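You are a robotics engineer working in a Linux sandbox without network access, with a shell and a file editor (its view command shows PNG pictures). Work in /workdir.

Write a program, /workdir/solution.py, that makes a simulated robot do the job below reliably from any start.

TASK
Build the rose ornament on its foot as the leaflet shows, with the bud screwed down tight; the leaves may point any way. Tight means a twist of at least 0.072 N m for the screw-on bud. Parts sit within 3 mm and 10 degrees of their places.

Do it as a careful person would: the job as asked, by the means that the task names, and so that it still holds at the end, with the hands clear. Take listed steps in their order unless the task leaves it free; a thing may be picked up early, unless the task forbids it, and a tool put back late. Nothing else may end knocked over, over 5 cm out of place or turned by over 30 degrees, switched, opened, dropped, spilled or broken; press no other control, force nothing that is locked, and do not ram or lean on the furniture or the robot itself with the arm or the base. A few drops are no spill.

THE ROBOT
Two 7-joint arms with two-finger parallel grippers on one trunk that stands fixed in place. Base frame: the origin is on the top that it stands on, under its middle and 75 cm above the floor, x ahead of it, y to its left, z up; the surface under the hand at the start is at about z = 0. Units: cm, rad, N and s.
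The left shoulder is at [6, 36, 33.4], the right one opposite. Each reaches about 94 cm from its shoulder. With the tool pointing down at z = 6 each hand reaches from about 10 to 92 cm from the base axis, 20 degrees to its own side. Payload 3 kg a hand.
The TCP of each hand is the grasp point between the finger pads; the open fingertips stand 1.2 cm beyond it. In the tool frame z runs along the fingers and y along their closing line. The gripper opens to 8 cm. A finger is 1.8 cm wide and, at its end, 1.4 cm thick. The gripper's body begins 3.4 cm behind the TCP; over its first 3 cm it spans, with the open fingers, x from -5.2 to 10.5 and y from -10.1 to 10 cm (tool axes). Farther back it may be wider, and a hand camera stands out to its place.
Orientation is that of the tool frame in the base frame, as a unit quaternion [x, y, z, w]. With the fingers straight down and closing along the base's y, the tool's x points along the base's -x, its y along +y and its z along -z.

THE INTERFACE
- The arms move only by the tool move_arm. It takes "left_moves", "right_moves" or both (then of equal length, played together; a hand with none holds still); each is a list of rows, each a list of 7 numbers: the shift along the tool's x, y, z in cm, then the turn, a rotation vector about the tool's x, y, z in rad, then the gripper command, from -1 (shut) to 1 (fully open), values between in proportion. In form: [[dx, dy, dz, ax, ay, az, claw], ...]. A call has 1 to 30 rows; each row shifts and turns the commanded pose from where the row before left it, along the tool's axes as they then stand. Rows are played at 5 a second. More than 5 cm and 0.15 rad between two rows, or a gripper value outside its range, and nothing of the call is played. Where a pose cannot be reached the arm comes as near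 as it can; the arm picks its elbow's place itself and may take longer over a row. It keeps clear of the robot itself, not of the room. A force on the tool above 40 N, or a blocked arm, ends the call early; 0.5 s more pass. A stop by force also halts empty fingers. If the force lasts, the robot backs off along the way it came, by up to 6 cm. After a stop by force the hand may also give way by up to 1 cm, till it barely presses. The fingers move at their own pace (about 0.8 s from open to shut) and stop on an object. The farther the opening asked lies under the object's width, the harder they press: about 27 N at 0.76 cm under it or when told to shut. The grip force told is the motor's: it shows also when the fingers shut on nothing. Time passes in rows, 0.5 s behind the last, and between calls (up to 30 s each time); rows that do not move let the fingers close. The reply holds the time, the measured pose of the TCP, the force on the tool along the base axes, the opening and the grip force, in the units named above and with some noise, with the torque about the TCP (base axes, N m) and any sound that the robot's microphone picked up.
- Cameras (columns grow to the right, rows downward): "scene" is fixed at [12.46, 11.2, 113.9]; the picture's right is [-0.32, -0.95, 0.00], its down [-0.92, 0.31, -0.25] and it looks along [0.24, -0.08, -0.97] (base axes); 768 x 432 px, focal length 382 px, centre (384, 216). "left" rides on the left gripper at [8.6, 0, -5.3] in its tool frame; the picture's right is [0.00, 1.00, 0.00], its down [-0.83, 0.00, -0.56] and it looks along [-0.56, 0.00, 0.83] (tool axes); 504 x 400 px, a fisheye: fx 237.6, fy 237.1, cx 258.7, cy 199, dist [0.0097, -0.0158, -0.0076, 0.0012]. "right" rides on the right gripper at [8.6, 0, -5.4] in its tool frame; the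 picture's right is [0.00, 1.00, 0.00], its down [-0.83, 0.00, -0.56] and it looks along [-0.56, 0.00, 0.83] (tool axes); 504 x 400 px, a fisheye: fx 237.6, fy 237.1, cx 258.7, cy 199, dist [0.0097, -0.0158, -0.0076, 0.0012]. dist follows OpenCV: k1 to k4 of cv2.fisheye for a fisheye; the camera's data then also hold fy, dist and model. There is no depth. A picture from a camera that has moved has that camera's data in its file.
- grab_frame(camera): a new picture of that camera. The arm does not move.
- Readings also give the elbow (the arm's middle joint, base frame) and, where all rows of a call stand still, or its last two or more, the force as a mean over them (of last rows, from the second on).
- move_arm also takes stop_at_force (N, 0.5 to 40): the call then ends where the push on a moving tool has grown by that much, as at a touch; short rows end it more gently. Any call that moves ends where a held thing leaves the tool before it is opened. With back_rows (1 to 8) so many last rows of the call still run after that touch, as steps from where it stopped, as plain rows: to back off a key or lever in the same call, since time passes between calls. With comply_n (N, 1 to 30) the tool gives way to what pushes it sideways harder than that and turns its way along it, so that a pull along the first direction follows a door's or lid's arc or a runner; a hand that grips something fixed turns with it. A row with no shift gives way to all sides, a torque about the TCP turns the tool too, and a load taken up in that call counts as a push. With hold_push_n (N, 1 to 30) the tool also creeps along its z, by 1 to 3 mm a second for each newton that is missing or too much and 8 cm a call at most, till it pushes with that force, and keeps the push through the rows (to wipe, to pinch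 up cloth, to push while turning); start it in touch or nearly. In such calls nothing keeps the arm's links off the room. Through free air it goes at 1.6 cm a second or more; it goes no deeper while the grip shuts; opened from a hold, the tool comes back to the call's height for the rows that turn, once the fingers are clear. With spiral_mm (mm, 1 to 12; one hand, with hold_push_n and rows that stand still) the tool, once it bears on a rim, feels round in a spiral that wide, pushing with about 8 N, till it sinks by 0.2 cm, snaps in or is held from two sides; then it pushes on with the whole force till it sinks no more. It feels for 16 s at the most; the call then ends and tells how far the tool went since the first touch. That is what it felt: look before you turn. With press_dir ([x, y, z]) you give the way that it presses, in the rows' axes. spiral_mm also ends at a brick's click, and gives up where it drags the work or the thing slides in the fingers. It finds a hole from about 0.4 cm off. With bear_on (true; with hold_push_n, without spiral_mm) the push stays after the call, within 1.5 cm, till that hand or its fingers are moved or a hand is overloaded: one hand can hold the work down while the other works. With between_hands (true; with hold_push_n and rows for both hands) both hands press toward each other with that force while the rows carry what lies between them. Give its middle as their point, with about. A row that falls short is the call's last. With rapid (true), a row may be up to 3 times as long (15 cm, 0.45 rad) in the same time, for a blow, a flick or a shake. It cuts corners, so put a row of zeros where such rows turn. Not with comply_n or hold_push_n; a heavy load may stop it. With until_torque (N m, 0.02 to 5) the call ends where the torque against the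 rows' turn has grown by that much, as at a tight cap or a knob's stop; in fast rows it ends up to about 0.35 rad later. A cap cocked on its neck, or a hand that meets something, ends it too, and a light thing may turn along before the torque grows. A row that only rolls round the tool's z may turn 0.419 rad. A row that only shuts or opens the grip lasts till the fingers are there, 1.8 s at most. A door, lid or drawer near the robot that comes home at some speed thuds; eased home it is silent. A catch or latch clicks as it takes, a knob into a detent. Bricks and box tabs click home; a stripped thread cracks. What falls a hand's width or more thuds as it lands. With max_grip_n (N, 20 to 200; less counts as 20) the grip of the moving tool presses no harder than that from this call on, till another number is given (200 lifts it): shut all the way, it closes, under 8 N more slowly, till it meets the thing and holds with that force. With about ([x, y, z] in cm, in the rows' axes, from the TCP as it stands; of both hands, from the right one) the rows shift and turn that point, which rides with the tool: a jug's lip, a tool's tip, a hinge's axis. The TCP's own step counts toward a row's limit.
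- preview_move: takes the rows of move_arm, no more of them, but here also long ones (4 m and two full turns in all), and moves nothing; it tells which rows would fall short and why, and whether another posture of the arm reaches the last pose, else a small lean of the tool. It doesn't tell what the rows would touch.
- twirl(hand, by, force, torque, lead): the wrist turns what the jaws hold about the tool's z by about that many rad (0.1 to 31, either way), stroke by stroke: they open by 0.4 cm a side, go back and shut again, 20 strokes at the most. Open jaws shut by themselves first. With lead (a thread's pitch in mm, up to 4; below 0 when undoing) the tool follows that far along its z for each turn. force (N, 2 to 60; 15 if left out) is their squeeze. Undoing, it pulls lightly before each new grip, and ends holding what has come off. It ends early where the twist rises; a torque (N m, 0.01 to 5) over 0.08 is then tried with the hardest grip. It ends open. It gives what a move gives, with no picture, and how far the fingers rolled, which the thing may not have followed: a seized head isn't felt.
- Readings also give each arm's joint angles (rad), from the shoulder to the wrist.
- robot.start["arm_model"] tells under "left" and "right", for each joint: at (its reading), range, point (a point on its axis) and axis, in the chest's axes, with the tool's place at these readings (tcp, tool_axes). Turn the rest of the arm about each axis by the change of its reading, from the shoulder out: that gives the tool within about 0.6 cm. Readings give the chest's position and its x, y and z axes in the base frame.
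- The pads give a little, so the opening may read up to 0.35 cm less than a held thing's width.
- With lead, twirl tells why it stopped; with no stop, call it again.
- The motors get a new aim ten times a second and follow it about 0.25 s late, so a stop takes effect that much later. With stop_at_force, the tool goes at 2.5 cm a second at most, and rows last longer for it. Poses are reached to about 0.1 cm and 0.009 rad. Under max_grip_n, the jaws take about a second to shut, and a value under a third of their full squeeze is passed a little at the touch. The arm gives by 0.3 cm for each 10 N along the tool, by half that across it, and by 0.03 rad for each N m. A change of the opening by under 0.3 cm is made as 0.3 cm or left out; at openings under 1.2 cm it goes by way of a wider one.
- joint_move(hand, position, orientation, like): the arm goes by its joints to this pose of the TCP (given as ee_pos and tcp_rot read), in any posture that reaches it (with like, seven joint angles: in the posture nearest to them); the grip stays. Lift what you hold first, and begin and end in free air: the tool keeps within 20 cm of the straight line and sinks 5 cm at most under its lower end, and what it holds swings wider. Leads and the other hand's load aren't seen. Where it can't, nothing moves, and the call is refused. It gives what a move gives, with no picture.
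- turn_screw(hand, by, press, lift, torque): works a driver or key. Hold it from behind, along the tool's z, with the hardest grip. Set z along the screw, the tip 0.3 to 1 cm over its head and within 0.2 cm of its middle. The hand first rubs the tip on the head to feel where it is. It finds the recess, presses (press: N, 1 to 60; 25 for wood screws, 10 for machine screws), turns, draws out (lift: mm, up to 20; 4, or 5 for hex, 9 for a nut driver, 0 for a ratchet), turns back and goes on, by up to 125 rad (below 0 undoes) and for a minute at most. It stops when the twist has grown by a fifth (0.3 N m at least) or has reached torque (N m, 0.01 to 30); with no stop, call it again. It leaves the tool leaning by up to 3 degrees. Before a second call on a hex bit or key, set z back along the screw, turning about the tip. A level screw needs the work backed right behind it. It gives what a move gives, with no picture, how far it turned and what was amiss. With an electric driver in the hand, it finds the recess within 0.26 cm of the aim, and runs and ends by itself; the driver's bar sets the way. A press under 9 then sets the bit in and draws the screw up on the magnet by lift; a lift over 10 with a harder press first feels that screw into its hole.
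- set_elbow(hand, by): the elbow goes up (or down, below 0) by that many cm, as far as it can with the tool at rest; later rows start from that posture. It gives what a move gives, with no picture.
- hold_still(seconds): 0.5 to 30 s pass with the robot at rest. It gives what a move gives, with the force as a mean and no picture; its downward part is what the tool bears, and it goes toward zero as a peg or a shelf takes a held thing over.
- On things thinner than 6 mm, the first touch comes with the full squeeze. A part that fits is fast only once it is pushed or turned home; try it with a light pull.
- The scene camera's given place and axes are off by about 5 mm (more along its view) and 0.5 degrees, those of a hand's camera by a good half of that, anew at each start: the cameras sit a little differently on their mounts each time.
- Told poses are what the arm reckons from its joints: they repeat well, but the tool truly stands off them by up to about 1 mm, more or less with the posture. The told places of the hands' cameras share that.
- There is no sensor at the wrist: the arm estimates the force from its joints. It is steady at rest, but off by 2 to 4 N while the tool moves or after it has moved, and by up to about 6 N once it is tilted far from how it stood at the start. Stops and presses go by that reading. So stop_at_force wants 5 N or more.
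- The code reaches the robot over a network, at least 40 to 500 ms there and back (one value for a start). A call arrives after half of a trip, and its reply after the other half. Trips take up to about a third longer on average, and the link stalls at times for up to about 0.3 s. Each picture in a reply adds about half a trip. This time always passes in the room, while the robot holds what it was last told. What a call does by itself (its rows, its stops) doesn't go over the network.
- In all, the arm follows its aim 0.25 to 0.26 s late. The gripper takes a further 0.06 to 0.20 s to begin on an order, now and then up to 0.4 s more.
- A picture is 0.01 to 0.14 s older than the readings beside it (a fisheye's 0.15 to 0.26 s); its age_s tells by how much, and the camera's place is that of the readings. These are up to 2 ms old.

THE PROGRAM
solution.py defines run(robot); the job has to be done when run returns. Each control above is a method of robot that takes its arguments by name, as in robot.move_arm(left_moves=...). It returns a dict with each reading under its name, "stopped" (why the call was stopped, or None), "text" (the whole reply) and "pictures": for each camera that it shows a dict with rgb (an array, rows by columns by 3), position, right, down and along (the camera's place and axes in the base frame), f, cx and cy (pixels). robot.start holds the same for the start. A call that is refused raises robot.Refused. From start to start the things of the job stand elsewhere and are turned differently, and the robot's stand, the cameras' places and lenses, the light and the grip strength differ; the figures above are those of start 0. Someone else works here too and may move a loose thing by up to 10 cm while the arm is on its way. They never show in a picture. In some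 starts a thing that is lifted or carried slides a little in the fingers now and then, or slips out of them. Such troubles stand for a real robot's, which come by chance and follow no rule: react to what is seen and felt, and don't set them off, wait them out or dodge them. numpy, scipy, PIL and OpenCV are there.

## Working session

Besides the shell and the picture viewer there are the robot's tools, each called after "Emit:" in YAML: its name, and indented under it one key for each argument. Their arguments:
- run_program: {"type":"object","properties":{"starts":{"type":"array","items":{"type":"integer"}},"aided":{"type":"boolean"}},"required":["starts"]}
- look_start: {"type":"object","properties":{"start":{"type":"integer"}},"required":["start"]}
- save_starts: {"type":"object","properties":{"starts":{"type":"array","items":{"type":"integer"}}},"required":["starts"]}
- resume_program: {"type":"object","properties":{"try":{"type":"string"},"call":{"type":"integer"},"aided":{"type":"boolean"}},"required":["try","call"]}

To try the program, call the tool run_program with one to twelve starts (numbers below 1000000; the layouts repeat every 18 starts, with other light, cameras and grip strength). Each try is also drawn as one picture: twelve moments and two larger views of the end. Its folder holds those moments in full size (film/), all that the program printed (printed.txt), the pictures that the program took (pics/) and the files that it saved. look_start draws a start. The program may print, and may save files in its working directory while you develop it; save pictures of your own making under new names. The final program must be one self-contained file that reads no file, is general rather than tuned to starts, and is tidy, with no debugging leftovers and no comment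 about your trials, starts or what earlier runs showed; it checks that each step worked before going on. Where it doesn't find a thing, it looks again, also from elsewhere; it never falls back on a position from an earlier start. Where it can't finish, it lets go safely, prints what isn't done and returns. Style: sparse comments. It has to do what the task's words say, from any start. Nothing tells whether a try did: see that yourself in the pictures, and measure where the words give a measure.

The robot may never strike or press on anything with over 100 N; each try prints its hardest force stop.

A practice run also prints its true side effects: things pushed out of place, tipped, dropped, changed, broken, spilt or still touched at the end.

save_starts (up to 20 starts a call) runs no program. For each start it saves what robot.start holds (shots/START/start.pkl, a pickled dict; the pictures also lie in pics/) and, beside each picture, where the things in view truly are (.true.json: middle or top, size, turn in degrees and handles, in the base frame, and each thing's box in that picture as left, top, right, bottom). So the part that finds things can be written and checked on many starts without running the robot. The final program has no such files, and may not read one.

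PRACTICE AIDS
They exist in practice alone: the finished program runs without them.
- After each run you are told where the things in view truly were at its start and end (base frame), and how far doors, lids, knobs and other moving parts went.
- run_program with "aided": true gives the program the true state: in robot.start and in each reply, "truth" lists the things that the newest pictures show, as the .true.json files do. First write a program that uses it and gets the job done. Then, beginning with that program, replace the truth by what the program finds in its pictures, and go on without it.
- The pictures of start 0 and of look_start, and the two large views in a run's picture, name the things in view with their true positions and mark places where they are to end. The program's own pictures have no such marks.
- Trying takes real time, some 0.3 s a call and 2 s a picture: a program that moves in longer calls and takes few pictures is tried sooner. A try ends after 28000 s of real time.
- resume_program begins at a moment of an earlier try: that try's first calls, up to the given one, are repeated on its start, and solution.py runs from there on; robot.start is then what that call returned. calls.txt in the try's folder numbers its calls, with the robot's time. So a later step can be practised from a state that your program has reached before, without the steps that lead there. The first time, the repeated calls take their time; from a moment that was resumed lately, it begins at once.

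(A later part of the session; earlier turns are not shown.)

View /workdir/m1.png

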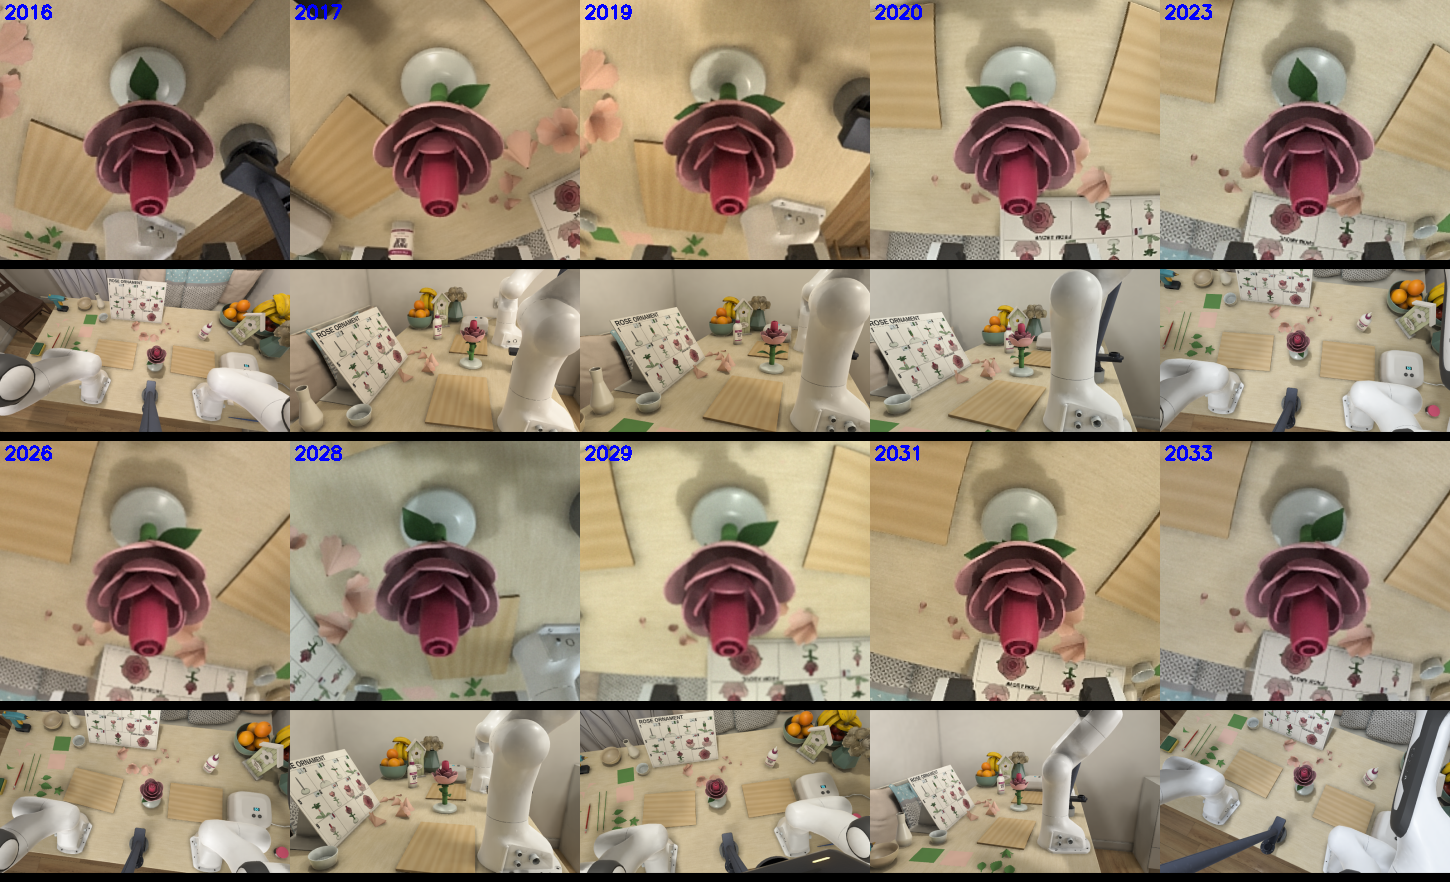

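View /workdir/m0.png

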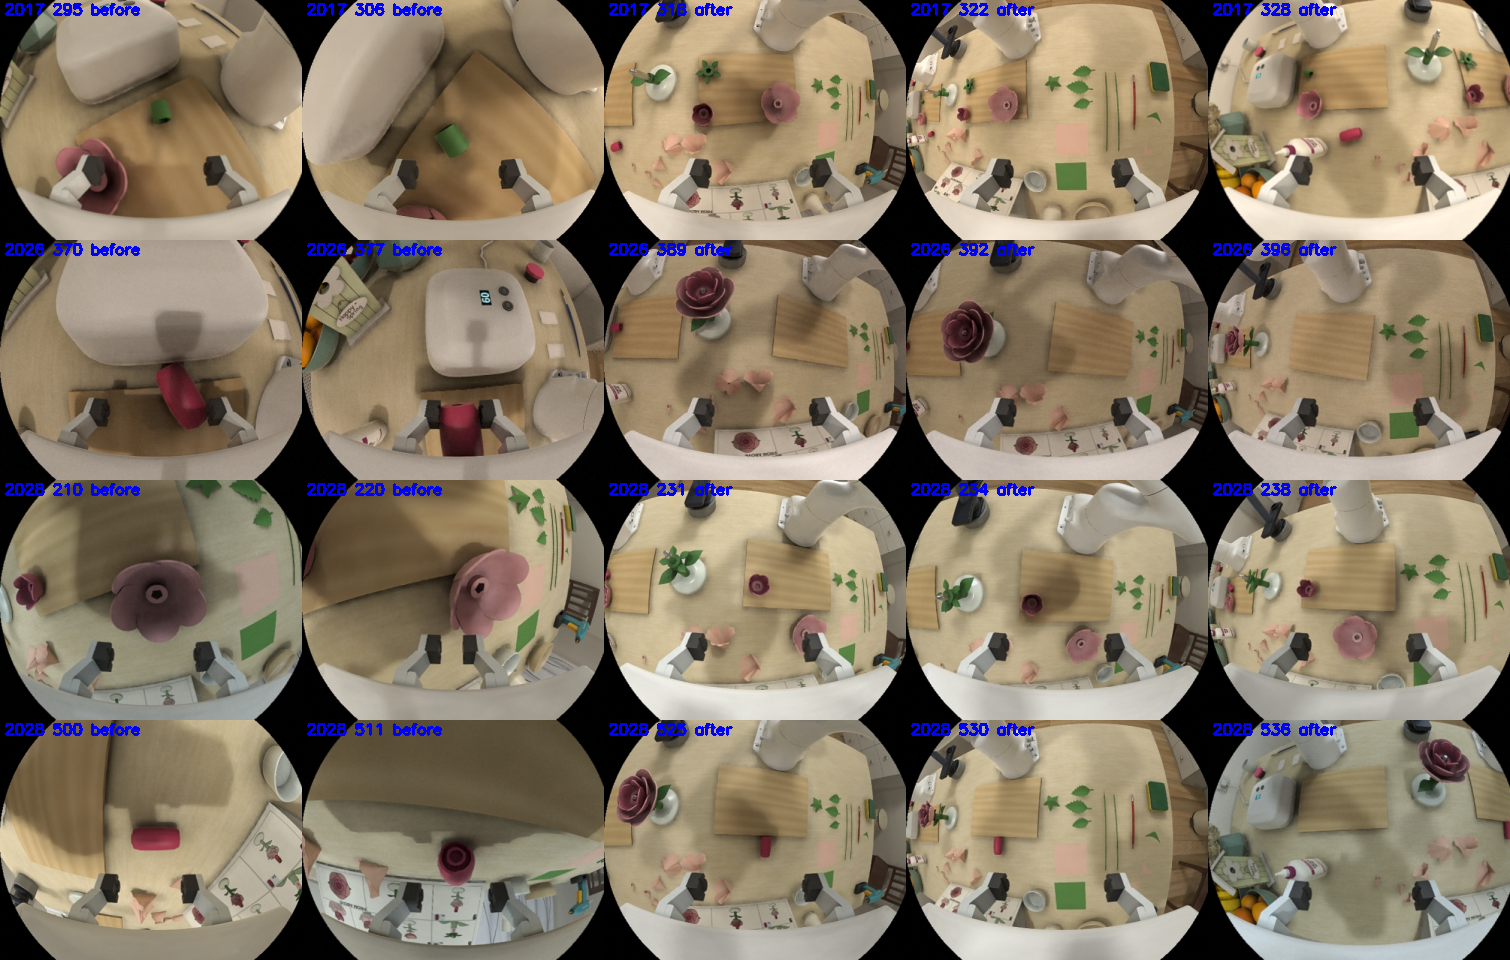

